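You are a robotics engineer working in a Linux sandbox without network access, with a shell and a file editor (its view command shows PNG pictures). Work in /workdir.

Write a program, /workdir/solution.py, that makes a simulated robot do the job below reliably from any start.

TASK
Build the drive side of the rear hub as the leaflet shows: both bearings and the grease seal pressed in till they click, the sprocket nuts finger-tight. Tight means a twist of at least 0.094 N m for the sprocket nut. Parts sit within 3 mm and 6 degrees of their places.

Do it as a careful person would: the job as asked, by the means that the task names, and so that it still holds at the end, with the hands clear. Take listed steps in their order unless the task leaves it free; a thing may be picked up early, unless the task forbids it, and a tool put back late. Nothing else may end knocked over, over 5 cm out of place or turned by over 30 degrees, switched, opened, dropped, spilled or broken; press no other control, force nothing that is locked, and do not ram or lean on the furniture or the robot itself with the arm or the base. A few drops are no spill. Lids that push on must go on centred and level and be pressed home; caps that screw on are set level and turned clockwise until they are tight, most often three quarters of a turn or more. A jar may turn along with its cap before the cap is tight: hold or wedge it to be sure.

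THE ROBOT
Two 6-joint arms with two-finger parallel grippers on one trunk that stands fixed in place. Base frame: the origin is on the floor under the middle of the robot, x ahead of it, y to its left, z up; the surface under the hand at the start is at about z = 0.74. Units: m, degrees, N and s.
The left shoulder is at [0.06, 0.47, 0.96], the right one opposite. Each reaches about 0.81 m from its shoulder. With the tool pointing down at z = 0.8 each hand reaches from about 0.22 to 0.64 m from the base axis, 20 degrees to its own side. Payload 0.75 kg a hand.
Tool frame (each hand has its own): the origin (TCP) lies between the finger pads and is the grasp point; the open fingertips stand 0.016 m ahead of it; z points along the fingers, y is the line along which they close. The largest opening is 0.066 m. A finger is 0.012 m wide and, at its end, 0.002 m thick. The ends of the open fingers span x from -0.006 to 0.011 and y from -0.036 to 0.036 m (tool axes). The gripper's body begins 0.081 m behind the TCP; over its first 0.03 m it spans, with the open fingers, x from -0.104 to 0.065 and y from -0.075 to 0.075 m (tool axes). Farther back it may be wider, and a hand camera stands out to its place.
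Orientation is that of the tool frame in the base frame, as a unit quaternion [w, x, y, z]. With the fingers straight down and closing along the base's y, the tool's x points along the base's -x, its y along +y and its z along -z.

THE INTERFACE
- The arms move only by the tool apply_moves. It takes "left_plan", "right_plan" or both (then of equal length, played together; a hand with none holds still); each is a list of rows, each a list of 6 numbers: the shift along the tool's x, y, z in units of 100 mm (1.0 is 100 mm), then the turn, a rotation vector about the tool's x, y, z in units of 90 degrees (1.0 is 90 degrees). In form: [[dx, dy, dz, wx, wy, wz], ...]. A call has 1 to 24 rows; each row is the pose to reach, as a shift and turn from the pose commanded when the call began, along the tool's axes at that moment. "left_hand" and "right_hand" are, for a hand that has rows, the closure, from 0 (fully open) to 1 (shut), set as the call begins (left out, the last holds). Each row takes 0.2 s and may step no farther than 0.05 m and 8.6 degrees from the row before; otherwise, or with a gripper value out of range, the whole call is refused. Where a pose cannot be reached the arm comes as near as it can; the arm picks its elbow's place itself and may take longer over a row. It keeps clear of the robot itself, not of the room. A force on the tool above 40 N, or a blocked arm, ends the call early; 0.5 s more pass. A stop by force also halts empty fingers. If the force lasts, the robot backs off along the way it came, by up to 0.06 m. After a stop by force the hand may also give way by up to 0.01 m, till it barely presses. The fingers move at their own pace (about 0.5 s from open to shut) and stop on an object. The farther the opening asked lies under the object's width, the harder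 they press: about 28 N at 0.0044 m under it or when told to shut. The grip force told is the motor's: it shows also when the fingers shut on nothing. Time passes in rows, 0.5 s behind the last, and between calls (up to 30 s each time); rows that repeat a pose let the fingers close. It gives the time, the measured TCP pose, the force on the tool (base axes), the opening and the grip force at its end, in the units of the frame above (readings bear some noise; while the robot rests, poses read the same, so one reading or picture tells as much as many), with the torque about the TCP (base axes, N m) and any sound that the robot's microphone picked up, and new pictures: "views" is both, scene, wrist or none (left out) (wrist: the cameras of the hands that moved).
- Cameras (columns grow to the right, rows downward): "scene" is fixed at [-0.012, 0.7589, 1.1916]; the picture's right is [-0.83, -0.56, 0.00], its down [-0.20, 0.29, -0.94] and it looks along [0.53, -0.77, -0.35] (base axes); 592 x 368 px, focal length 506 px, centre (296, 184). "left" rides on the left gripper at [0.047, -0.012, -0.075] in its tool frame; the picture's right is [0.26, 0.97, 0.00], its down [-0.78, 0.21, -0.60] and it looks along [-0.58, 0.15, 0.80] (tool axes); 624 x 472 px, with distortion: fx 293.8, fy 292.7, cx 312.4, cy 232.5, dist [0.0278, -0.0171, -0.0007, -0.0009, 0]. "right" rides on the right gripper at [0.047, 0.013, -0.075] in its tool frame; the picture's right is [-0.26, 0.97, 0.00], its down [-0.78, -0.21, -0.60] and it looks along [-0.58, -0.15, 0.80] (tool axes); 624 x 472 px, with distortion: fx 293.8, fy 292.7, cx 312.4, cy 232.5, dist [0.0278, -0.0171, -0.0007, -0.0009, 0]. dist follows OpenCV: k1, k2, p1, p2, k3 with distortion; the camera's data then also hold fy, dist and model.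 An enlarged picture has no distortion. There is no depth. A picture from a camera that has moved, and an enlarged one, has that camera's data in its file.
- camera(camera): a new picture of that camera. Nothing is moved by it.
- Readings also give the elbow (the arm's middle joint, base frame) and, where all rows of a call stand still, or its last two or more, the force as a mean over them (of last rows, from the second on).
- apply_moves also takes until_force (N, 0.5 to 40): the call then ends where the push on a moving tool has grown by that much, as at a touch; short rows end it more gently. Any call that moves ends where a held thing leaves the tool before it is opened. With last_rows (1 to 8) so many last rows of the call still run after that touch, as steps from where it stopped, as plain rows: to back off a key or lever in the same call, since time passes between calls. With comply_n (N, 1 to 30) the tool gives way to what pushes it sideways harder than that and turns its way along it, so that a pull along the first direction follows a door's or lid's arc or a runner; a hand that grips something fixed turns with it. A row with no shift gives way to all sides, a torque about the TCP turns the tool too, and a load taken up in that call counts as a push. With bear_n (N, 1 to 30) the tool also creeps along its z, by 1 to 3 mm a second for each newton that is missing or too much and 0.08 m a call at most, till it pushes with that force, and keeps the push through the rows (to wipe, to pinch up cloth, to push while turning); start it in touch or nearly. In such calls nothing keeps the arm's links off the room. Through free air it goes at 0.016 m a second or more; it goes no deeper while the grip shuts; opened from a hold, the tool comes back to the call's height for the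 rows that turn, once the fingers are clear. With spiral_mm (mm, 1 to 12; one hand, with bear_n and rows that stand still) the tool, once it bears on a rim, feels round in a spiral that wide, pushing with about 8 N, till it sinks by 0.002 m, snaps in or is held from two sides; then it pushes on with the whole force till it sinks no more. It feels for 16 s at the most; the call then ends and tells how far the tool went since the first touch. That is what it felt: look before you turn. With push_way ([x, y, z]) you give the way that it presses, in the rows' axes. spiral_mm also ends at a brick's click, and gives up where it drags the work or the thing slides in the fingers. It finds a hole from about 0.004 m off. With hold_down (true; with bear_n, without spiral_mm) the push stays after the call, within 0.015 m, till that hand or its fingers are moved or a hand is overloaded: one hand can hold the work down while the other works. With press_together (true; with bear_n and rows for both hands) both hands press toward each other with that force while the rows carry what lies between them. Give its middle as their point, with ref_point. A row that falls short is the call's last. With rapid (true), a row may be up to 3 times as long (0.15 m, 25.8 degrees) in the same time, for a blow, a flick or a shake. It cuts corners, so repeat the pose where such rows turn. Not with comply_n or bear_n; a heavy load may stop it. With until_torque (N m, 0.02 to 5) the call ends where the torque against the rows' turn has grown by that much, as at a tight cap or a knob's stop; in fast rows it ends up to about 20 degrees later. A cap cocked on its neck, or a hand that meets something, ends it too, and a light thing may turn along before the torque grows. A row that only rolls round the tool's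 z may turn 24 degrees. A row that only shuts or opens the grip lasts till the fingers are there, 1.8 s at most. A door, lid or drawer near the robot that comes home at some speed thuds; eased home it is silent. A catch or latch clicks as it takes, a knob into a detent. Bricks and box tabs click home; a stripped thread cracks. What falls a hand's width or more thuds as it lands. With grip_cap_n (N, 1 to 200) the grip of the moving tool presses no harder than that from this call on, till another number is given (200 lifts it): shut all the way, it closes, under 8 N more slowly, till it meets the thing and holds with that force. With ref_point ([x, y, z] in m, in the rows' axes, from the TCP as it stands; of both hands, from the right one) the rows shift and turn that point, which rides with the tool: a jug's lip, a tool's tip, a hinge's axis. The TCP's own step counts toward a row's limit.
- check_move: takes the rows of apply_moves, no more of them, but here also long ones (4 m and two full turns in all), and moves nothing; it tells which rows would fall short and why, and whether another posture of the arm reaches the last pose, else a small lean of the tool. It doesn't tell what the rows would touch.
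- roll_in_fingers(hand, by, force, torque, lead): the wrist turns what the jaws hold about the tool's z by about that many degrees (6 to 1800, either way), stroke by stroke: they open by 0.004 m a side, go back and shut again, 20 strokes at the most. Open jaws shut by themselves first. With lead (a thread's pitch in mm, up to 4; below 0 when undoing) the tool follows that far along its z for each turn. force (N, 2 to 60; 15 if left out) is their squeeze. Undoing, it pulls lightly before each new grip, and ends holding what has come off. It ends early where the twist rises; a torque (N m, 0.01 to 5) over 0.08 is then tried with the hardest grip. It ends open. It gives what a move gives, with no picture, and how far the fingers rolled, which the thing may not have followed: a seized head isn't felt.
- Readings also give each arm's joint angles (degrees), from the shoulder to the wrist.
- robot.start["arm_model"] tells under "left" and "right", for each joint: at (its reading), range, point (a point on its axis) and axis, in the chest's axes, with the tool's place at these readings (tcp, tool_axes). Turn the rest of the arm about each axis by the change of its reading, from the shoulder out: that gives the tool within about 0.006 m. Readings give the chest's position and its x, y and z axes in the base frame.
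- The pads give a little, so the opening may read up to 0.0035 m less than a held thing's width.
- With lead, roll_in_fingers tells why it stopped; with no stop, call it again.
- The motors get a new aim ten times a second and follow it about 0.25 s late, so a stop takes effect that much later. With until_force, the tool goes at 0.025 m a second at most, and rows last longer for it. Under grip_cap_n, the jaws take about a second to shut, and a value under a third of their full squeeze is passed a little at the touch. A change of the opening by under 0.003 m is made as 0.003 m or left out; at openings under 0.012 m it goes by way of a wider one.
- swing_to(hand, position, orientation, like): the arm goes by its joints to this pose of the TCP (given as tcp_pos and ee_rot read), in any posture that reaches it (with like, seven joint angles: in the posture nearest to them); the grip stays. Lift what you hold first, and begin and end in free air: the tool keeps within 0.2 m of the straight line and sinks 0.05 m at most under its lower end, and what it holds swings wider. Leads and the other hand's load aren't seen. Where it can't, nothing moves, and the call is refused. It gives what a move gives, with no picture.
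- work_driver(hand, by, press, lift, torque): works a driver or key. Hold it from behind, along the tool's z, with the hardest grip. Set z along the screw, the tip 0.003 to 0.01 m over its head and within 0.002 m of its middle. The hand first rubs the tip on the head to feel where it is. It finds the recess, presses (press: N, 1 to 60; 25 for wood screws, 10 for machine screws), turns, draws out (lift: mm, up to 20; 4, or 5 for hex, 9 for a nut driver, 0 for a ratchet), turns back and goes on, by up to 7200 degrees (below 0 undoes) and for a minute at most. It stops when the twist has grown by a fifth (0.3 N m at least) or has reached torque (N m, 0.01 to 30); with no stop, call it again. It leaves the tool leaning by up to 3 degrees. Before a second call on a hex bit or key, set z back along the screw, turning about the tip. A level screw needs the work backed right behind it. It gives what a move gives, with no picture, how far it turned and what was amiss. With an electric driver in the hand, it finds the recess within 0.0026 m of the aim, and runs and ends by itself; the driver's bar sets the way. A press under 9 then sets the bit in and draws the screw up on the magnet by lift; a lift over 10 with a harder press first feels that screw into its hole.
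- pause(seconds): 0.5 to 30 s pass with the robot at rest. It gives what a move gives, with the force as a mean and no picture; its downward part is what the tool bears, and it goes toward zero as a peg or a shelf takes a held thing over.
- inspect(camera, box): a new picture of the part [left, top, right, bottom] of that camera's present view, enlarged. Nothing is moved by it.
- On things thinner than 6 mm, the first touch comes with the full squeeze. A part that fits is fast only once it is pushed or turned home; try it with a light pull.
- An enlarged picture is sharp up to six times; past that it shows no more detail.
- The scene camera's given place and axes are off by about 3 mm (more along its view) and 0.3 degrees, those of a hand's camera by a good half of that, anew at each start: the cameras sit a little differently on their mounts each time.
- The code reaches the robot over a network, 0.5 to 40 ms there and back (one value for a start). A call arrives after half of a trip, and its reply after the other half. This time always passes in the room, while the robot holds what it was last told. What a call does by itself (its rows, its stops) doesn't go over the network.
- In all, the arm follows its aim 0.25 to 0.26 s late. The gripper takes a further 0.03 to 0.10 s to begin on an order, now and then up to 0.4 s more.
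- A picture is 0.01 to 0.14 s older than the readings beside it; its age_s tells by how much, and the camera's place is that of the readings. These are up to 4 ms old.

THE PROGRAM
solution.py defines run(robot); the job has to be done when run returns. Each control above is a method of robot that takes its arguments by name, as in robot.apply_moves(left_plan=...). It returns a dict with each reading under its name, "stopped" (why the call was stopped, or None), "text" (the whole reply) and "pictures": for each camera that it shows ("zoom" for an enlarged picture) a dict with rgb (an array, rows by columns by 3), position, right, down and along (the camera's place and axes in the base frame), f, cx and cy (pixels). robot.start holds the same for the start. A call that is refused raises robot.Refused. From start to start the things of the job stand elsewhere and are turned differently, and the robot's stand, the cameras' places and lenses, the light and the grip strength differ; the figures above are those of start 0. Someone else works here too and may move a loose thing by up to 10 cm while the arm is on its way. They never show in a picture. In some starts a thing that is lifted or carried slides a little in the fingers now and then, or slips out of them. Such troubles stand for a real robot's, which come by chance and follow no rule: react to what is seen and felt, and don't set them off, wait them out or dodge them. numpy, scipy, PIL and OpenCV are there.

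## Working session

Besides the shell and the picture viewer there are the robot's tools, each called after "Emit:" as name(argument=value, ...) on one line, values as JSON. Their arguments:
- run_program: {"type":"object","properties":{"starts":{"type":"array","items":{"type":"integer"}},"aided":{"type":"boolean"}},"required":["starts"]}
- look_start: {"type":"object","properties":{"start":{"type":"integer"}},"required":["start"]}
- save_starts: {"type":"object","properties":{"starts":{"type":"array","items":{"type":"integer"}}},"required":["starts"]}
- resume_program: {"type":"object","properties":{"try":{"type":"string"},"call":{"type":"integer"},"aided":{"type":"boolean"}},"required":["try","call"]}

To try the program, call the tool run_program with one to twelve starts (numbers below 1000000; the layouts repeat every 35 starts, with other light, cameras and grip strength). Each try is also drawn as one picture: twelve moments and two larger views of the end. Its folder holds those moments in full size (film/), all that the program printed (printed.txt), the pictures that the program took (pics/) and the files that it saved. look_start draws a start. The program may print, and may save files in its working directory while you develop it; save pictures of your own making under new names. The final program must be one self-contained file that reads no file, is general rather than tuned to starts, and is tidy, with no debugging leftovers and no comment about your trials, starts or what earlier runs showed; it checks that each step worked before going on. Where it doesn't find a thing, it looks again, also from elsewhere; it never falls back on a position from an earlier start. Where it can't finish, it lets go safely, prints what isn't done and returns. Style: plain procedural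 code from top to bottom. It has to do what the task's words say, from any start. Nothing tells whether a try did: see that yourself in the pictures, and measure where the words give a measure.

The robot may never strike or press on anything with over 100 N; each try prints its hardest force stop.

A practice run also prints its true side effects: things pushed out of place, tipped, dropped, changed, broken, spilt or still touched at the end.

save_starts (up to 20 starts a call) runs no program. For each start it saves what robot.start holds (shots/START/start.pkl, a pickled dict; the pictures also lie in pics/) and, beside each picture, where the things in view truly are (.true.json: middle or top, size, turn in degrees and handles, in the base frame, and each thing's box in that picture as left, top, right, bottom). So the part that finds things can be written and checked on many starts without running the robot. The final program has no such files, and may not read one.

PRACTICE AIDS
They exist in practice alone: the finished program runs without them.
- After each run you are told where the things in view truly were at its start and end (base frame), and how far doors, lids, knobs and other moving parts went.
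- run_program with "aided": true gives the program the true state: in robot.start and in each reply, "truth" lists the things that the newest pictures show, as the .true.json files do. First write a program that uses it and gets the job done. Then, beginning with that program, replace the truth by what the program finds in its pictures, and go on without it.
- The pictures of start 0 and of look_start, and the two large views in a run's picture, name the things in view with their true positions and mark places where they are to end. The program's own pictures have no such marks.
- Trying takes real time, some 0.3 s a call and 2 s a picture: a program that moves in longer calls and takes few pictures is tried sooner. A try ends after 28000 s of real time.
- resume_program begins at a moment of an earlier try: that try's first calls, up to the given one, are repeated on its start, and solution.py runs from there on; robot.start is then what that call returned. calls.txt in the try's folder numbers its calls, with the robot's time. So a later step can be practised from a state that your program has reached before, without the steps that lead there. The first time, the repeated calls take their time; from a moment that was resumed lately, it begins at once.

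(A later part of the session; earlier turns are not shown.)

Emit:
run_program(starts=[37,40,42,45,48,52,53,38,41,46,54,44])

```text
start 37: the program ran to its end; ended at 1318 s after 828 calls; force stops 0; side effects: none; picture: runs/068_start37/film.png
truly, at the start (base frame, m): distance tube middle [0.691, 0.291, 0.75], turned -88.0 degrees; sealing ring middle [0.6, 0.4, 0.765], turned -90.0 degrees; cush rubber middle [0.584, 0.318, 0.759], turned 45.0 degrees; cush rubber middle [0.495, 0.312, 0.759], turned -90.0 degrees; cush rubber middle [0.464, 0.408, 0.759], turned 140.0 degrees; cush rubber middle [0.391, 0.247, 0.759], turned 111.0 degrees; flanged sleeve middle [0.388, 0.34, 0.756], turned -111.0 degrees; sprocket carrier middle [0.59, -0.124, 0.769], turned -79.0 degrees; axle collar middle [0.672, 0.335, 0.752], turned 91.0 degrees; rear sprocket middle [0.423, -0.17, 0.762], turned -90.0 degrees; hub bearing middle [0.329, 0.164, 0.751], turned 109.0 degrees; carrier bearing middle [0.545, -0.24, 0.755], turned 54.0 degrees; grease seal middle [0.475, -0.237, 0.753], turned -82.0 degrees; sprocket nut middle [0.533, 0.44, 0.754], turned -140.0 degrees; sprocket nut middle [0.508, 0.346, 0.754], turned -84.0 degrees; sprocket nut middle [0.41, 0.132, 0.754], turned -91.0 degrees
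truly, at the end (base frame, m): distance tube middle [0.53, 0.1, 0.798], turned 7.0 degrees; sealing ring middle [0.53, 0.1, 0.83], turned -75.0 degrees; cush rubber middle [0.575, 0.101, 0.819], turned 0.0 degrees; cush rubber middle [0.529, 0.145, 0.819], turned 90.0 degrees; cush rubber middle [0.529, 0.055, 0.819], turned -91.0 degrees; cush rubber middle [0.486, 0.101, 0.819], turned 179.0 degrees; flanged sleeve middle [0.53, 0.101, 0.841], turned -169.0 degrees; sprocket carrier middle [0.53, 0.101, 0.837], turned 180.0 degrees; axle collar middle [0.672, 0.335, 0.752], turned 91.0 degrees; rear sprocket middle [0.419, -0.166, 0.762], turned -89.0 degrees; hub bearing middle [0.53, 0.1, 0.828], turned -83.0 degrees; carrier bearing middle [0.53, 0.101, 0.843], turned -172.0 degrees; grease seal middle [0.388, 0.049, 0.769], turned 110.0 degrees; sprocket nut middle [0.533, 0.44, 0.754], turned -140.0 degrees; sprocket nut middle [0.508, 0.346, 0.754], turned -84.0 degrees; sprocket nut middle [0.41, 0.132, 0.754], turned -92.0 degrees
real 2496 cpu 293 mem 221 done 10 | Not done: seal, collar, sprocket, nut, nut, nut, nut

start 40: the program ran to its end; ended at 1346 s after 813 calls; force stops 1, the hardest at 40 N; side effects: none; picture: runs/068_start40/film.png
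truly, at the start (base frame, m): distance tube middle [0.638, 0.154, 0.772], turned -176.0 degrees; sealing ring middle [0.65, 0.3, 0.765], turned -90.0 degrees; cush rubber middle [0.504, 0.162, 0.759], turned -27.0 degrees; cush rubber middle [0.47, -0.119, 0.759], turned 91.0 degrees; cush rubber middle [0.551, 0.325, 0.759], turned 139.0 degrees; cush rubber middle [0.381, 0.268, 0.756], turned -7.0 degrees; flanged sleeve middle [0.455, -0.034, 0.756], turned -157.0 degrees; sprocket carrier middle [0.644, -0.193, 0.769], turned 29.0 degrees; axle collar middle [0.379, 0.063, 0.754], turned -83.0 degrees; rear sprocket middle [0.473, -0.27, 0.762], turned -90.0 degrees; hub bearing middle [0.706, 0.27, 0.753], turned 62.0 degrees; carrier bearing middle [0.66, -0.315, 0.755], turned -90.0 degrees; grease seal middle [0.557, -0.325, 0.753], turned 154.0 degrees; sprocket nut middle [0.67, 0.131, 0.754], turned -163.0 degrees; sprocket nut middle [0.453, 0.186, 0.754], turned -25.0 degrees; sprocket nut middle [0.393, 0.133, 0.754], turned 10.0 degrees
truly, at the end (base frame, m): sprocket carrier middle [0.58, 0.0, 0.837], turned 90.0 degrees; axle collar middle [0.58, 0.0, 0.859], turned 69.0 degrees; rear sprocket middle [0.58, -0.073, 0.816], turned -158.0 degrees; grease seal middle [0.58, 0.0, 0.853], turned -109.0 degrees; sprocket nut middle [0.67, 0.131, 0.754], turned -163.0 degrees; sprocket nut middle [0.453, 0.186, 0.754], turned -25.0 degrees; sprocket nut middle [0.393, 0.133, 0.754], turned 10.0 degrees; sprocket nut middle [0.367, 0.019, 0.745], turned -52.0 degrees; bearing driver middle [0.44, 0.3, 0.78], turned -90.0 degrees
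real 2512 cpu 253 mem 221 done 12 | Not done: sprocket, nut, nut, nut, nut

start 42: the program ran to its end; ended at 2399 s after 1492 calls; force stops 8, the hardest at 40 N; side effects: none; picture: runs/068_start42/film.png
truly, at the start (base frame, m): distance tube middle [0.5, 0.465, 0.772], turned -2.0 degrees; sealing ring middle [0.65, 0.45, 0.765], turned -90.0 degrees; cush rubber middle [0.565, 0.293, 0.759], turned -106.0 degrees; cush rubber middle [0.379, 0.268, 0.755], turned -3.0 degrees; cush rubber middle [0.587, 0.487, 0.759], turned -5.0 degrees; cush rubber middle [0.429, 0.511, 0.759], turned 68.0 degrees; flanged sleeve middle [0.428, 0.185, 0.756], turned 43.0 degrees; sprocket carrier middle [0.625, -0.035, 0.769], turned -90.0 degrees; axle collar middle [0.452, 0.278, 0.759], turned 133.0 degrees; rear sprocket middle [0.473, -0.12, 0.762], turned -90.0 degrees; hub bearing middle [0.659, 0.32, 0.755], turned -179.0 degrees; carrier bearing middle [0.5, -0.004, 0.755], turned 46.0 degrees; grease seal middle [0.618, -0.174, 0.753], turned -74.0 degrees; sprocket nut middle [0.456, 0.053, 0.754], turned -148.0 degrees; sprocket nut middle [0.396, 0.375, 0.754], turned 81.0 degrees; sprocket nut middle [0.532, 0.417, 0.754], turned 24.0 degrees
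truly, at the end (base frame, m): sprocket carrier middle [0.579, 0.151, 0.837], turned 178.0 degrees; axle collar middle [0.579, 0.151, 0.859], turned 11.0 degrees; rear sprocket middle [0.579, 0.151, 0.842], turned -92.0 degrees; grease seal middle [0.579, 0.151, 0.853], turned -165.0 degrees; sprocket nut middle [0.629, 0.149, 0.85], turned 177.0 degrees; sprocket nut middle [0.577, 0.101, 0.85], turned -8.0 degrees; bearing driver middle [0.44, 0.45, 0.78], turned -90.0 degrees
real 4775 cpu 292 mem 228 done 17 | The drive side of the hub is built.

start 45: the program ran to its end; ended at 689 s after 356 calls; force stops 0; side effects: none; picture: runs/068_start45/film.png
truly, at the start (base frame, m): distance tube middle [0.321, 0.227, 0.772], turned -16.0 degrees; sealing ring middle [0.55, 0.45, 0.765], turned -90.0 degrees; cush rubber middle [0.327, 0.318, 0.759], turned 151.0 degrees; cush rubber middle [0.384, 0.374, 0.759], turned 180.0 degrees; cush rubber middle [0.612, 0.214, 0.754], turned 178.0 degrees; cush rubber middle [0.445, 0.486, 0.759], turned -90.0 degrees; flanged sleeve middle [0.41, 0.442, 0.756], turned 37.0 degrees; sprocket carrier middle [0.555, -0.041, 0.769], turned -50.0 degrees; axle collar middle [0.297, 0.384, 0.759], turned -89.0 degrees; rear sprocket middle [0.373, -0.12, 0.762], turned -90.0 degrees; hub bearing middle [0.555, 0.397, 0.755], turned 65.0 degrees; carrier bearing middle [0.56, -0.165, 0.755], turned -90.0 degrees; grease seal middle [0.485, -0.165, 0.753], turned -90.0 degrees; sprocket nut middle [0.381, 0.508, 0.754], turned -30.0 degrees; sprocket nut middle [0.554, 0.334, 0.754], turned 153.0 degrees; sprocket nut middle [0.312, 0.181, 0.754], turned 12.0 degrees
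truly, at the end (base frame, m): sealing ring middle [0.55, 0.45, 0.765], turned -90.0 degrees; cush rubber middle [0.436, 0.149, 0.819], turned -180.0 degrees; cush rubber middle [0.48, 0.194, 0.819], turned 90.0 degrees; cush rubber middle [0.612, 0.214, 0.754], turned 178.0 degrees; cush rubber middle [0.523, 0.151, 0.819], turned -1.0 degrees; flanged sleeve middle [0.41, 0.442, 0.756], turned 37.0 degrees; sprocket carrier middle [0.555, -0.041, 0.769], turned -50.0 degrees; axle collar middle [0.297, 0.384, 0.759], turned -89.0 degrees; rear sprocket middle [0.373, -0.12, 0.762], turned -90.0 degrees; hub bearing middle [0.48, 0.15, 0.828], turned 22.0 degrees; carrier bearing middle [0.56, -0.165, 0.755], turned -90.0 degrees; grease seal middle [0.485, -0.165, 0.753], turned -90.0 degrees; sprocket nut middle [0.381, 0.508, 0.754], turned -30.0 degrees; sprocket nut middle [0.554, 0.334, 0.754], turned 153.0 degrees; sprocket nut middle [0.312, 0.181, 0.754], turned 12.0 degrees; sprocket nut middle [0.363, 0.081, 0.754], turned 96.0 degrees
real 1756 cpu 341 mem 225 done 5 | Not done: rubber, O-ring, sleeve, carrier, carrier bearing, seal, collar, sprocket, nut, nut, nut, nut

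start 48: the program ran to its end; ended at 2247 s after 1422 calls; force stops 0; side effects: none; picture: runs/068_start48/film.png
truly, at the start (base frame, m): distance tube middle [0.378, 0.374, 0.772], turned -67.0 degrees; sealing ring middle [0.55, 0.5, 0.765], turned -90.0 degrees; cush rubber middle [0.276, 0.36, 0.756], turned 141.0 degrees; cush rubber middle [0.552, 0.399, 0.759], turned -2.0 degrees; cush rubber middle [0.469, 0.422, 0.759], turned -24.0 degrees; cush rubber middle [0.51, 0.56, 0.759], turned 80.0 degrees; flanged sleeve middle [0.284, 0.124, 0.753], turned 49.0 degrees; sprocket carrier middle [0.525, 0.015, 0.769], turned -90.0 degrees; axle collar middle [0.408, 0.545, 0.759], turned 60.0 degrees; rear sprocket middle [0.373, -0.07, 0.762], turned -90.0 degrees; hub bearing middle [0.584, 0.559, 0.755], turned 98.0 degrees; carrier bearing middle [0.506, -0.091, 0.755], turned 104.0 degrees; grease seal middle [0.474, -0.237, 0.744], turned 92.0 degrees; sprocket nut middle [0.423, 0.36, 0.754], turned 101.0 degrees; sprocket nut middle [0.377, 0.444, 0.754], turned 146.0 degrees; sprocket nut middle [0.53, 0.333, 0.754], turned -79.0 degrees
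truly, at the end (base frame, m): sprocket carrier middle [0.48, 0.201, 0.837], turned 177.0 degrees; axle collar middle [0.48, 0.201, 0.859], turned -31.0 degrees; rear sprocket middle [0.48, 0.201, 0.842], turned -3.0 degrees; carrier bearing middle [0.48, 0.201, 0.843], turned 42.0 degrees; grease seal middle [0.48, 0.201, 0.853], turned -24.0 degrees; sprocket nut middle [0.482, 0.251, 0.85], turned 137.0 degrees; sprocket nut middle [0.43, 0.203, 0.85], turned -54.0 degrees; sprocket nut middle [0.478, 0.151, 0.85], turned 175.0 degrees; bearing driver middle [0.34, 0.5, 0.78], turned -90.0 degrees; rear hub middle [0.479, 0.201, 0.813], turned -90.0 degrees; hub job board middle [0.445, 0.2, 0.754], turned -90.0 degrees
real 4743 cpu 335 mem 219 done 17 | The drive side of the hub is built.

start 52: the program ran to its end; ended at 1645 s after 1029 calls; force stops 10, the hardest at 40 N; side effects: none; picture: runs/068_start52/film.png
truly, at the start (base frame, m): distance tube middle [0.731, 0.411, 0.75], turned -89.0 degrees; sealing ring middle [0.65, 0.35, 0.765], turned -90.0 degrees; cush rubber middle [0.545, 0.2, 0.759], turned -90.0 degrees; cush rubber middle [0.545, 0.262, 0.759], turned -90.0 degrees; cush rubber middle [0.454, 0.277, 0.759], turned -69.0 degrees; cush rubber middle [0.545, 0.386, 0.759], turned -90.0 degrees; flanged sleeve middle [0.481, 0.205, 0.756], turned 172.0 degrees; sprocket carrier middle [0.625, -0.135, 0.769], turned -90.0 degrees; axle collar middle [0.721, 0.269, 0.752], turned -89.0 degrees; rear sprocket middle [0.473, -0.22, 0.762], turned -90.0 degrees; hub bearing middle [0.384, 0.201, 0.753], turned 128.0 degrees; carrier bearing middle [0.659, -0.251, 0.755], turned 72.0 degrees; grease seal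 middle [0.516, -0.37, 0.744], turned 48.0 degrees; sprocket nut middle [0.671, 0.227, 0.754], turned -32.0 degrees; sprocket nut middle [0.626, 0.201, 0.754], turned 92.0 degrees; sprocket nut middle [0.404, 0.089, 0.754], turned -151.0 degrees
truly, at the end (base frame, m): sprocket carrier middle [0.58, 0.05, 0.837], turned 1.0 degrees; axle collar middle [0.581, 0.05, 0.859], turned -7.0 degrees; rear sprocket middle [0.58, 0.041, 0.86], turned 178.0 degrees; grease seal middle [0.58, 0.05, 0.853], turned -27.0 degrees; sprocket nut middle [0.404, -0.072, 0.754], turned -47.0 degrees; bearing driver middle [0.44, 0.35, 0.78], turned -90.0 degrees
real 2908 cpu 315 mem 226 done 12 | Not done: sprocket, nut, nut, nut, nut

start 53: the program ran to its end; ended at 2500 s after 1568 calls; force stops 2, the hardest at 46 N; side effects: none; picture: runs/068_start53/film.png
truly, at the start (base frame, m): distance tube middle [0.316, 0.002, 0.772], turned -128.0 degrees; sealing ring middle [0.55, 0.25, 0.765], turned -90.0 degrees; cush rubber middle [0.445, 0.1, 0.759], turned -90.0 degrees; cush rubber middle [0.41, 0.154, 0.759], turned 83.0 degrees; cush rubber middle [0.445, 0.224, 0.759], turned -90.0 degrees; cush rubber middle [0.442, 0.314, 0.759], turned 95.0 degrees; flanged sleeve middle [0.35, 0.052, 0.756], turned 108.0 degrees; sprocket carrier middle [0.542, -0.27, 0.769], turned -91.0 degrees; axle collar middle [0.272, 0.17, 0.752], turned 91.0 degrees; rear sprocket middle [0.373, -0.32, 0.762], turned -90.0 degrees; hub bearing middle [0.58, 0.203, 0.755], turned -113.0 degrees; carrier bearing middle [0.589, -0.462, 0.746], turned -173.0 degrees; grease seal middle [0.324, -0.374, 0.753], turned -102.0 degrees; sprocket nut middle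 [0.297, 0.057, 0.754], turned 53.0 degrees; sprocket nut middle [0.306, -0.065, 0.754], turned -14.0 degrees; sprocket nut middle [0.317, -0.034, 0.754], turned -168.0 degrees
truly, at the end (base frame, m): distance tube middle [0.478, -0.051, 0.798], turned 125.0 degrees; sealing ring middle [0.478, -0.051, 0.83], turned -28.0 degrees; cush rubber middle [0.433, -0.049, 0.819], turned 179.0 degrees; cush rubber middle [0.523, -0.05, 0.819], turned 0.0 degrees; cush rubber middle [0.478, -0.005, 0.819], turned 89.0 degrees; cush rubber middle [0.477, -0.095, 0.819], turned -91.0 degrees; flanged sleeve middle [0.478, -0.05, 0.841], turned 91.0 degrees; sprocket carrier middle [0.478, -0.05, 0.837], turned -91.0 degrees; axle collar middle [0.478, -0.05, 0.859], turned 68.0 degrees; rear sprocket middle [0.479, -0.05, 0.842], turned -91.0 degrees; hub bearing middle [0.478, -0.05, 0.828], turned -53.0 degrees; carrier bearing middle [0.478, -0.05, 0.843], turned -174.0 degrees; grease seal middle [0.478, -0.05, 0.853], turned -71.0 degrees; sprocket nut middle [0.479, 0.0, 0.85], turned -40.0 degrees; sprocket nut middle [0.428, -0.049, 0.85], turned -93.0 degrees; sprocket nut middle [0.477, -0.1, 0.85], turned -21.0 degrees
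real 4867 cpu 533 mem 358 done 16 | Not done: nut

start 38: the program ran to its end; ended at 2172 s after 1309 calls; force stops 0; side effects: none; picture: runs/068_start38/film.png
truly, at the start (base frame, m): distance tube middle [0.302, 0.354, 0.75], turned 90.0 degrees; sealing ring middle [0.6, 0.4, 0.765], turned -90.0 degrees; cush rubber middle [0.523, 0.251, 0.759], turned 118.0 degrees; cush rubber middle [0.396, 0.462, 0.759], turned 77.0 degrees; cush rubber middle [0.495, 0.374, 0.759], turned -90.0 degrees; cush rubber middle [0.495, 0.436, 0.759], turned -90.0 degrees; flanged sleeve middle [0.332, 0.221, 0.752], turned -94.0 degrees; sprocket carrier middle [0.578, -0.065, 0.769], turned 91.0 degrees; axle collar middle [0.424, 0.267, 0.759], turned -155.0 degrees; rear sprocket middle [0.423, -0.17, 0.762], turned -90.0 degrees; hub bearing middle [0.639, 0.281, 0.755], turned 86.0 degrees; carrier bearing middle [0.664, -0.209, 0.751], turned 165.0 degrees; grease seal middle [0.472, -0.084, 0.753], turned 173.0 degrees; sprocket nut middle [0.343, 0.023, 0.754], turned -16.0 degrees; sprocket nut middle [0.425, -0.007, 0.754], turned 8.0 degrees; sprocket nut middle [0.4, 0.183, 0.754], turned 146.0 degrees
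truly, at the end (base frame, m): sprocket carrier middle [0.529, 0.101, 0.837], turned 88.0 degrees; axle collar middle [0.529, 0.101, 0.859], turned 129.0 degrees; rear sprocket middle [0.529, 0.101, 0.842], turned -2.0 degrees; grease seal middle [0.529, 0.101, 0.853], turned -101.0 degrees; sprocket nut middle [0.579, 0.099, 0.85], turned -21.0 degrees; sprocket nut middle [0.528, 0.051, 0.85], turned 105.0 degrees; bearing driver middle [0.39, 0.4, 0.78], turned -90.0 degrees
real 4625 cpu 301 mem 220 done 17 | The drive side of the hub is built.

start 41: the program ran to its end; ended at 2290 s after 1378 calls; force stops 0; side effects: none; picture: runs/068_start41/film.png
truly, at the start (base frame, m): distance tube middle [0.589, 0.118, 0.772], turned 14.0 degrees; sealing ring middle [0.55, 0.3, 0.765], turned -90.0 degrees; cush rubber middle [0.291, 0.099, 0.759], turned -119.0 degrees; cush rubber middle [0.445, 0.212, 0.759], turned -90.0 degrees; cush rubber middle [0.466, 0.324, 0.759], turned 172.0 degrees; cush rubber middle [0.474, 0.14, 0.759], turned 175.0 degrees; flanged sleeve middle [0.293, 0.02, 0.756], turned -19.0 degrees; sprocket carrier middle [0.542, -0.168, 0.769], turned 92.0 degrees; axle collar middle [0.4, 0.161, 0.759], turned -18.0 degrees; rear sprocket middle [0.373, -0.27, 0.762], turned -90.0 degrees; hub bearing middle [0.546, 0.347, 0.755], turned -77.0 degrees; carrier bearing middle [0.514, -0.34, 0.755], turned -149.0 degrees; grease seal middle [0.319, -0.214, 0.753], turned -105.0 degrees; sprocket nut middle [0.318, 0.235, 0.754], turned 137.0 degrees; sprocket nut middle [0.568, 0.151, 0.754], turned -13.0 degrees; sprocket nut middle [0.354, 0.121, 0.754], turned 151.0 degrees
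truly, at the end (base frame, m): distance tube middle [0.481, 0.001, 0.798], turned -47.0 degrees; sealing ring middle [0.481, 0.001, 0.83], turned -44.0 degrees; cush rubber middle [0.48, -0.044, 0.819], turned -91.0 degrees; cush rubber middle [0.526, 0.001, 0.819], turned 0.0 degrees; cush rubber middle [0.482, 0.046, 0.819], turned 89.0 degrees; cush rubber middle [0.436, 0.003, 0.819], turned 179.0 degrees; flanged sleeve middle [0.481, 0.002, 0.841], turned -36.0 degrees; sprocket carrier middle [0.481, 0.002, 0.837], turned 90.0 degrees; axle collar middle [0.481, 0.002, 0.859], turned -132.0 degrees; rear sprocket middle [0.481, 0.002, 0.842], turned 180.0 degrees; hub bearing middle [0.481, 0.001, 0.828], turned 111.0 degrees; grease seal middle [0.481, 0.002, 0.853], turned 13.0 degrees; sprocket nut middle [0.481, 0.052, 0.85], turned -66.0 degrees; sprocket nut middle [0.531, 0.002, 0.85], turned -54.0 degrees; sprocket nut middle [0.431, 0.002, 0.85], turned 170.0 degrees; sprocket nut middle [0.481, -0.048, 0.85], turned -49.0 degrees
real 4943 cpu 314 mem 221 done 17 | The drive side of the hub is built.

start 46: the program ran to its end; ended at 2093 s after 1313 calls; force stops 0; side effects: none; picture: runs/068_start46/film.png
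truly, at the start (base frame, m): distance tube middle [0.261, 0.117, 0.75], turned -90.0 degrees; sealing ring middle [0.55, 0.4, 0.765], turned -90.0 degrees; cush rubber middle [0.467, 0.243, 0.759], turned -171.0 degrees; cush rubber middle [0.445, 0.312, 0.759], turned -90.0 degrees; cush rubber middle [0.445, 0.374, 0.759], turned -90.0 degrees; cush rubber middle [0.415, 0.44, 0.759], turned 75.0 degrees; flanged sleeve middle [0.345, 0.211, 0.756], turned 96.0 degrees; sprocket carrier middle [0.549, -0.092, 0.769], turned -92.0 degrees; axle collar middle [0.34, 0.142, 0.759], turned 128.0 degrees; rear sprocket middle [0.373, -0.17, 0.762], turned -90.0 degrees; hub bearing middle [0.4, 0.259, 0.755], turned 131.0 degrees; carrier bearing middle [0.605, -0.205, 0.753], turned -144.0 degrees; grease seal middle [0.433, -0.251, 0.753], turned 87.0 degrees; sprocket nut middle [0.348, 0.342, 0.754], turned -56.0 degrees; sprocket nut middle [0.309, 0.197, 0.754], turned 96.0 degrees; sprocket nut middle [0.339, 0.033, 0.754], turned -176.0 degrees
truly, at the end (base frame, m): sprocket carrier middle [0.48, 0.101, 0.837], turned -91.0 degrees; axle collar middle [0.48, 0.1, 0.859], turned 127.0 degrees; rear sprocket middle [0.48, 0.1, 0.842], turned -91.0 degrees; carrier bearing middle [0.48, 0.101, 0.843], turned -103.0 degrees; grease seal middle [0.48, 0.101, 0.853], turned -143.0 degrees; sprocket nut middle [0.53, 0.1, 0.85], turned 56.0 degrees; sprocket nut middle [0.479, 0.051, 0.85], turned -126.0 degrees; bearing driver middle [0.34, 0.4, 0.78], turned -90.0 degrees
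real 4415 cpu 284 mem 220 done 17 | The drive side of the hub is built.

start 54: the program ran to its end; ended at 2318 s after 1370 calls; force stops 0; side effects: none; picture: runs/068_start54/film.png
truly, at the start (base frame, m): distance tube middle [0.648, 0.116, 0.772], turned -57.0 degrees; sealing ring middle [0.6, 0.25, 0.765], turned -90.0 degrees; cush rubber middle [0.589, 0.196, 0.759], turned 91.0 degrees; cush rubber middle [0.529, 0.127, 0.759], turned 175.0 degrees; cush rubber middle [0.461, 0.108, 0.759], turned -92.0 degrees; cush rubber middle [0.461, 0.231, 0.759], turned -170.0 degrees; flanged sleeve middle [0.46, 0.308, 0.756], turned -172.0 degrees; sprocket carrier middle [0.575, -0.235, 0.769], turned -90.0 degrees; axle collar middle [0.319, -0.019, 0.752], turned -89.0 degrees; rear sprocket middle [0.423, -0.32, 0.762], turned -90.0 degrees; hub bearing middle [0.341, 0.098, 0.755], turned -14.0 degrees; carrier bearing middle [0.621, -0.396, 0.755], turned -59.0 degrees; grease seal middle [0.473, -0.189, 0.753], turned 31.0 degrees; sprocket nut middle [0.422, 0.168, 0.754], turned 176.0 degrees; sprocket nut middle [0.602, 0.1, 0.754], turned -106.0 degrees; sprocket nut middle [0.386, -0.01, 0.754], turned 1.0 degrees
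truly, at the end (base frame, m): sealing ring middle [0.53, -0.05, 0.83], turned -45.0 degrees; cush rubber middle [0.532, -0.005, 0.819], turned 89.0 degrees; cush rubber middle [0.485, -0.048, 0.819], turned 179.0 degrees; cush rubber middle [0.528, -0.095, 0.819], turned -91.0 degrees; cush rubber middle [0.575, -0.052, 0.819], turned -1.0 degrees; flanged sleeve middle [0.53, -0.05, 0.841], turned 50.0 degrees; sprocket carrier middle [0.529, -0.05, 0.837], turned -92.0 degrees; axle collar middle [0.53, -0.05, 0.859], turned 45.0 degrees; rear sprocket middle [0.53, -0.049, 0.842], turned -2.0 degrees; grease seal middle [0.529, -0.05, 0.853], turned 61.0 degrees; sprocket nut middle [0.531, 0.0, 0.85], turned -95.0 degrees; sprocket nut middle [0.579, -0.051, 0.85], turned -64.0 degrees; sprocket nut middle [0.479, -0.048, 0.85], turned 10.0 degrees; sprocket nut middle [0.528, -0.1, 0.85], turned 71.0 degrees; bearing driver middle [0.39, 0.25, 0.78], turned -90.0 degrees
real 4911 cpu 291 mem 230 done 17 | The drive side of the hub is built.

start 44: the program ran to its end; ended at 2545 s after 1734 calls; force stops 5, the hardest at 40 N; side effects: none; picture: runs/068_start44/film.png
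truly, at the start (base frame, m): distance tube middle [0.589, 0.349, 0.772], turned -174.0 degrees; sealing ring middle [0.6, 0.4, 0.765], turned -90.0 degrees; cush rubber middle [0.566, 0.239, 0.759], turned -152.0 degrees; cush rubber middle [0.495, 0.312, 0.759], turned -90.0 degrees; cush rubber middle [0.495, 0.374, 0.759], turned -90.0 degrees; cush rubber middle [0.316, 0.383, 0.754], turned 8.0 degrees; flanged sleeve middle [0.463, 0.436, 0.756], turned -53.0 degrees; sprocket carrier middle [0.575, -0.085, 0.769], turned -90.0 degrees; axle collar middle [0.357, 0.157, 0.759], turned -146.0 degrees; rear sprocket middle [0.423, -0.17, 0.762], turned -90.0 degrees; hub bearing middle [0.633, 0.277, 0.755], turned 76.0 degrees; carrier bearing middle [0.61, -0.215, 0.755], turned -90.0 degrees; grease seal middle [0.549, -0.225, 0.753], turned 158.0 degrees; sprocket nut middle [0.665, 0.112, 0.746], turned -133.0 degrees; sprocket nut middle [0.371, -0.008, 0.754], turned 67.0 degrees; sprocket nut middle [0.327, 0.091, 0.746], turned -137.0 degrees
truly, at the end (base frame, m): sprocket carrier middle [0.528, 0.102, 0.837], turned -1.0 degrees; axle collar middle [0.528, 0.102, 0.859], turned -76.0 degrees; rear sprocket middle [0.528, 0.102, 0.842], turned -1.0 degrees; carrier bearing middle [0.528, 0.102, 0.843], turned -121.0 degrees; grease seal middle [0.528, 0.102, 0.853], turned 126.0 degrees; sprocket nut middle [0.529, 0.152, 0.85], turned 65.0 degrees; sprocket nut middle [0.527, 0.052, 0.85], turned -11.0 degrees; sprocket nut middle [0.478, 0.103, 0.85], turned -98.0 degrees; bearing driver middle [0.389, 0.401, 0.78], turned -90.0 degrees
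real 4764 cpu 425 mem 220 done 16 | Not done: nut
```

```bash
cd /workdir; for s in 40 52; do echo "-- $s"; awk '/DONE collar/{p=1} p{print}' runs/068_start$s/log.txt | cut -c1-200 | head -50; done
```

```text
-- 40
DONE collar sim 938 real 2140 call 582
== sprocket right [-108. -270.   10.] t 0 -> [ 0.  0. 91.] t 0 cost 0.7 3.9 tilt 39 39 w 44.5 rise 22
  !! 594 apply_moves stopped in row 19 (right hand): the held thing left the tool; the commanded pose is now the measured one
   seen sprocket 0.2 262 [  1.   -0.1   0.1  -8.4 -10.6  -1.3]
   seen sprocket 0.17 443 [-0.2 -0.   7.6 -3.3  0.4 -0.4]
   refound [] sim 1170 real 2365 call 715
   NOT HOME
FAILED sprocket sim 1344 real 2511 call 812
Not done: sprocket, nut, nut, nut, nut
-- 52
DONE collar sim 1126 real 2422 call 736
== sprocket right [-107. -270.   10.] t 0 -> [-0. -0. 91.] t 0 cost 0.9 5.0 tilt 45 45 w 44.5 rise 22
  !! 748 apply_moves stopped in row 4 (right hand): the held thing left the tool; the commanded pose is now the measured one
   PICK FAILED 0.0 True
   refound ['sprocket [-92.3, -268.9, 12.8] t0 0.95'] sim 1156 real 2451 call 756
== sprocket right [ -92. -269.   10.] t 0 -> [-0. -0. 91.] t 0 cost 0.9 5.9 tilt 39 39 w 44.5 rise 22
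  !! 770 apply_moves stopped in row 4 (right hand): the force on the tool passed its limit at 40 N (the readings are from after the stop); the commanded pose is now the measured one
     at ['follow', 'travel', 'set_down', 'move_part', 'fit_part'] right [0.5305, 0.0575, 0.8824] [44.9, 62.9, 0.0, 27.2, 14.5, 56.0, 155.1] [-3.7, -2.5, -3.6] 0.0445
   SET DOWN FAILED 44.2
  !! 779 apply_moves stopped in row 1 (right hand): the held thing left the tool; the commanded pose is now the measured one
  !! 780 apply_moves stopped in row 1 (right hand): the held thing left the tool; the commanded pose is now the measured one
   refound [] sim 1421 real 2714 call 911
FAILED sprocket sim 1642 real 2907 call 1028
Not done: sprocket, nut, nut, nut, nut
```

```bash
cd /workdir && for s in 37; do echo "-- $s"; awk '/DONE carrier bearing/{p=1} p{print}' runs/068_start$s/log.txt | cut -c1-200 | head -50; done; for s in 38 41 42 46 48 53 54 44; do echo "-- $s"; awk '/DONE collar/{p=1} p{print} /DONE sprocket/{p=0}' runs/068_start$s/log.txt | cut -c1-140 | grep -v DONE; done
```

```text
-- 37
DONE carrier bearing sim 977 real 2145 call 628
== seal right [ -56. -338.    0.] t 1 -> [ -0.   0. 100.] t 0 cost 2.8 3.8 tilt 45 45 w 40.0 rise 6
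   SET DOWN FAILED 34.0
   refound [] sim 1177 real 2382 call 747
FAILED seal sim 1315 real 2494 call 827
Not done: seal, collar, sprocket, nut, nut, nut, nut
-- 38
== sprocket right [-107. -270.   10.] t 0 -> [-0. -0. 91.] t 0 cost 1.1 5.2 tilt 48 48 w 44.5 rise 22
   in [ 0.3 -0.3 -2.3] [ 0.3 -0.2 -2.5] -0.9
   rise 17.1 20.5
   seen sprocket 0.95 345 [ 0.   0.2 -0.2  0.1  0.1  0.1]
-- 41
== sprocket right [-107. -271.   10.] t 0 -> [ 0.  1. 91.] t 0 cost 0.2 2.7 tilt 21 21 w 44.5 rise 22
   in [ 0.6  0.9 -0.1] [ 0.6  0.9 -0.1] -1.1
   in [1.8 1.6 1. ] [1.8 1.6 1. ] -1.1
   in [-0.1  0.1  1.2] [-0.1  0.1  1.1] -1.1
   rise 20.5 20.5
   seen sprocket 1.0 336 [ 0.4  0.3 -0.2  0.   0.1 -0.1]
-- 42
== nut left [-124.  -97.    0.] t 0 -> [-142.  -32.    0.] t 0 cost 0.2 0.2 tilt 12 12 w 13.0 rise 0
   doubt nut 0.83 [-140.  -34.    5.] -> nut 0.92 [-140.  -34.    5.]
   refound ['nut [-139.7, -33.7, 5.0] t0 0.92'] sim 1106 real 2288 call 729
== sprocket right [-108. -270.   10.] t 0 -> [-177. -137.    0.] t 0 cost 0.6 0.9 tilt 36 36 w 44.5 rise 0
   refound ['sprocket [-176.8, -135.1, 3.4] t0 0.92'] sim 1145 real 2332 call 754
== sprocket left [-177. -135.    0.] t 0 -> [ 0. -0. 91.] t 0 cost 0.2 2.6 tilt 21 21 w 44.5 rise 22
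   in [ 1.4 -0.4  1.2] [ 1.4 -0.5  1.1] -1.1
   in [ 0.7 -1.   0.2] [ 0.6 -1.   0.2] -1.1
   in [-1.1 -0.8 -0.7] [-1.1 -0.7 -0.8] -1.1
   in [0.9 0.4 0.3] [0.9 0.5 0.2] -1.1
   in [-0.1  0.2  0.1] [-0.1  0.3  0. ] -1.1
   rise 19.4 20.5
   seen sprocket 0.98 295 [ 0.2 -0.  -0.5  0.1 -0.1 -0. ]
-- 46
== sprocket right [-107. -270.   10.] t 0 -> [ 0. -0. 91.] t 0 cost 0.8 4.1 tilt 42 42 w 44.5 rise 22
   in [ 0.8 -0.1 -0.2] [ 0.8 -0.1 -0.2] -1.1
   in [ 1.8  1.5 -3. ] [ 1.8  1.5 -3.1] -1.1
   in [-0.2 -0.5 -2.8] [-0.1 -0.4 -2.9] -1.1
   rise 16.6 20.5
   seen sprocket 0.99 307 [ 0.4  0.4 -0.3  0.1  0.  -0.5]
-- 48
== sprocket left [-107. -270.   10.] t 0 -> [ 0.  1. 91.] t 0 cost 4.0 3.3 tilt 48 48 w 44.5 rise 22
   in [ 0.3  0.4 -0.3] [ 0.4  0.4 -0.4] -1.3
   rise 18.8 20.5
   seen sprocket 0.98 343 [ 0.5  0.  -0.4  0.1  0.2  0.2]
-- 53
== sprocket right [-102. -261.   10.] t 0 -> [ 1.  0. 91.] t 0 cost 0.2 2.5 tilt 15 15 w 44.5 rise 22
   in [0.4 0.3 0.1] [0.4 0.3 0. ] -1.1
   rise 19.4 20.5
   seen sprocket 0.98 335 [-0.  -0.   0.1 -0.  -0.1  0.1]
-- 54
== sprocket right [-107. -270.   10.] t 0 -> [ 0. -0. 91.] t 0 cost 0.2 2.7 tilt 18 18 w 44.5 rise 22
   in [-0.8 -0.9 -0.7] [-0.8 -0.9 -0.7] -1.1
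   in [ 0.3  1.1 -0.2] [ 0.3  1.1 -0.2] -1.1
   in [ 0.1  0.1 -0.4] [ 0.1  0.1 -0.4] -1.1
   rise 18.9 20.5
   seen sprocket 0.99 349 [-0.1  0.7 -0.5  0.1  0.1 -0.4]
-- 44
== sprocket right [-107. -270.   10.] t 0 -> [-0. -0. 91.] t 0 cost 1.1 5.2 tilt 48 48 w 44.5 rise 22
   in [ 0.4 -0.3 -1.8] [ 0.3 -0.3 -1.9] -0.9
   rise 17.7 20.5
   seen sprocket 0.95 387 [ 0.   0.   0.2  0.1 -0.1  0.1]
```

```bash
cd /workdir && tail -12 runs/068_start40/fits.txt | cut -c1-150; echo; tail -14 runs/068_start52/fits.txt | cut -c1-150; echo; tail -6 runs/068_start37/fits.txt | cut -c1-150; sed -n 583,597p runs/068_start40/calls.txt | tr '\n' ';'; ls runs/068_start52 | grep -v "^[fv][0-9]"; ls runs/068_start52/film
```

```text
  f130 see_held collar share 0.94 n216 d [-0.0, -0.0, -0.1] [-0.0, -0.0, 0.0]
  f131 register hub share 0.83 n114 d [-0.2, 0.0, 0.1] [0.1, -0.0, 0.1]
  f132 see_held collar share 0.84 n214 d [0.1, -0.1, -0.1] [-0.3, -0.6, 0.0]
  f133 register hub share 0.81 n198 d [0.2, 0.0, -0.2] [-0.0, -0.0, -0.0]
  f134 see_placed collar share 0.98 n185 d [0.1, -0.2, 1.5] [-0.2, 0.0, -0.0]
  f135 see_resting sprocket share 0.92 n424 d [0.8, 1.0, 1.1] [-0.2, 0.2, -0.0]
  f136 see_held sprocket share 0.93 n261 d [-0.4, 1.6, 0.1] [0.1, -0.1, 0.7]
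  f137 register carrier share 0.94 n253 d [0.1, 0.8, -1.6] [0.1, 0.0, 0.7]
  f138 register carrier share 0.79 n371 d [0.4, -0.3, 0.2] [0.0, 0.2, 0.1]
  f139 see_placed sprocket share 0.16 n368 d [-0.2, 0.3, -0.7] [1.4, 2.3, -0.5]
  f140 register carrier share 0.86 n571 d [-0.3, -0.0, -0.1] [-0.1, 0.0, -0.1]
  f141 see_placed sprocket share 0.15 n426 d [-0.2, -0.1, -0.2] [-2.0, 0.4, -0.1]

  f127 register carrier share 0.93 n605 d [-0.2, -0.1, 0.5] [0.2, -0.1, 0.1]
  f128 register carrier share 0.93 n635 d [-0.0, 0.1, -0.4] [0.2, -0.1, -0.0]
  f129 see_placed seal share 0.99 n336 d [-0.0, 0.1, 1.0] [0.0, 0.1, 0.0]
  f130 see_resting collar share 0.91 n246 d [-0.5, -0.4, 1.9] [-0.0, 0.3, -0.0]
  f131 see_held collar share 0.96 n209 d [0.1, -0.3, -0.3] [0.0, 0.1, -0.8]
  f132 register hub share 0.82 n89 d [0.3, -0.3, -1.6] [-0.0, 0.0, -0.1]
  f133 see_held collar share 0.93 n209 d [-0.0, -0.0, -0.0] [-0.0, 0.0, 0.0]
  f134 see_held collar share 0.92 n208 d [-0.1, 0.3, 0.1] [1.0, 0.3, -0.0]
  f135 register hub share 0.84 n172 d [0.1, -0.0, 0.1] [-0.0, 0.0, -0.1]
  f136 see_placed collar share 0.97 n174 d [-0.2, 0.4, 1.5] [0.1, 0.1, -0.0]
  f137 see_resting sprocket share 0.97 n438 d [-0.6, 0.5, 1.4] [0.1, 0.2, -0.0]
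  f138 see_resting sprocket share 0.97 n401 d [-0.6, -0.5, -0.4] [-0.0, 0.1, -0.1]
  f139 see_held sprocket share 0.94 n255 d [-0.6, -0.8, 0.1] [0.1, -0.0, 0.1]
  f140 see_held sprocket share 0.93 n256 d [0.0, 0.1, -0.5] [1.9, -0.3, 0.2]

  f149 see_held seal share 0.11 n316 d [3.6, 1.6, 0.5] [0.1, 0.6, 0.6]
  f150 see_held seal share 0.05 n321 d [1.1, 0.6, 0.6] [-1.7, 4.6, -0.1]
  f151 see_held seal share 0.08 n289 d [1.7, 1.2, 0.7] [-0.4, 1.6, 0.1]
  f152 see_held seal share 0.09 n340 d [0.7, 0.3, 0.1] [-1.2, 2.3, 0.0]
  f153 see_held seal share 0.10 n306 d [1.2, 0.8, -0.9] [0.2, -0.0, 0.4]
  f154 see_held seal share 0.13 n304 d [2.8, 1.3, 1.9] [0.0, -1.8, 0.2]
583 947.1 s apply_moves;584 948.2 s apply_moves;585 952.4 s apply_moves;586 952.4 s inspect;587 953.8 s apply_moves;588 954.5 s apply_moves;589 955.5 s apply_moves;590 956.6 s apply_moves;591 958.0 s apply_moves;592 959.4 s apply_moves;593 959.4 s camera;594 964.8 s apply_moves;595 966.0 s apply_moves;596 966.7 s apply_moves;597 967.4 s apply_moves;calls.txt
film
film.png
fits.txt
log.txt
pics
printed.txt
s0.cell
s1.cell
s10.cell
s11.cell
s12.cell
s2.cell
s3.cell
s4.cell
s5.cell
s6.cell
s7.cell
s8.cell
s9.cell
solution.py
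stock.cell
stop562.png
stop564.png
stop566.png
stop568.png
stop571.png
stop579.png
stop581.png
stop584.png
stop586.png
stop770.png
00_0s.png
01_57s.png
02_146s.png
03_244s.png
04_377s.png
05_577s.png
06_888s.png
07_904s.png
08_916s.png
09_1072s.png
10_1454s.png
11_1645s.png
```

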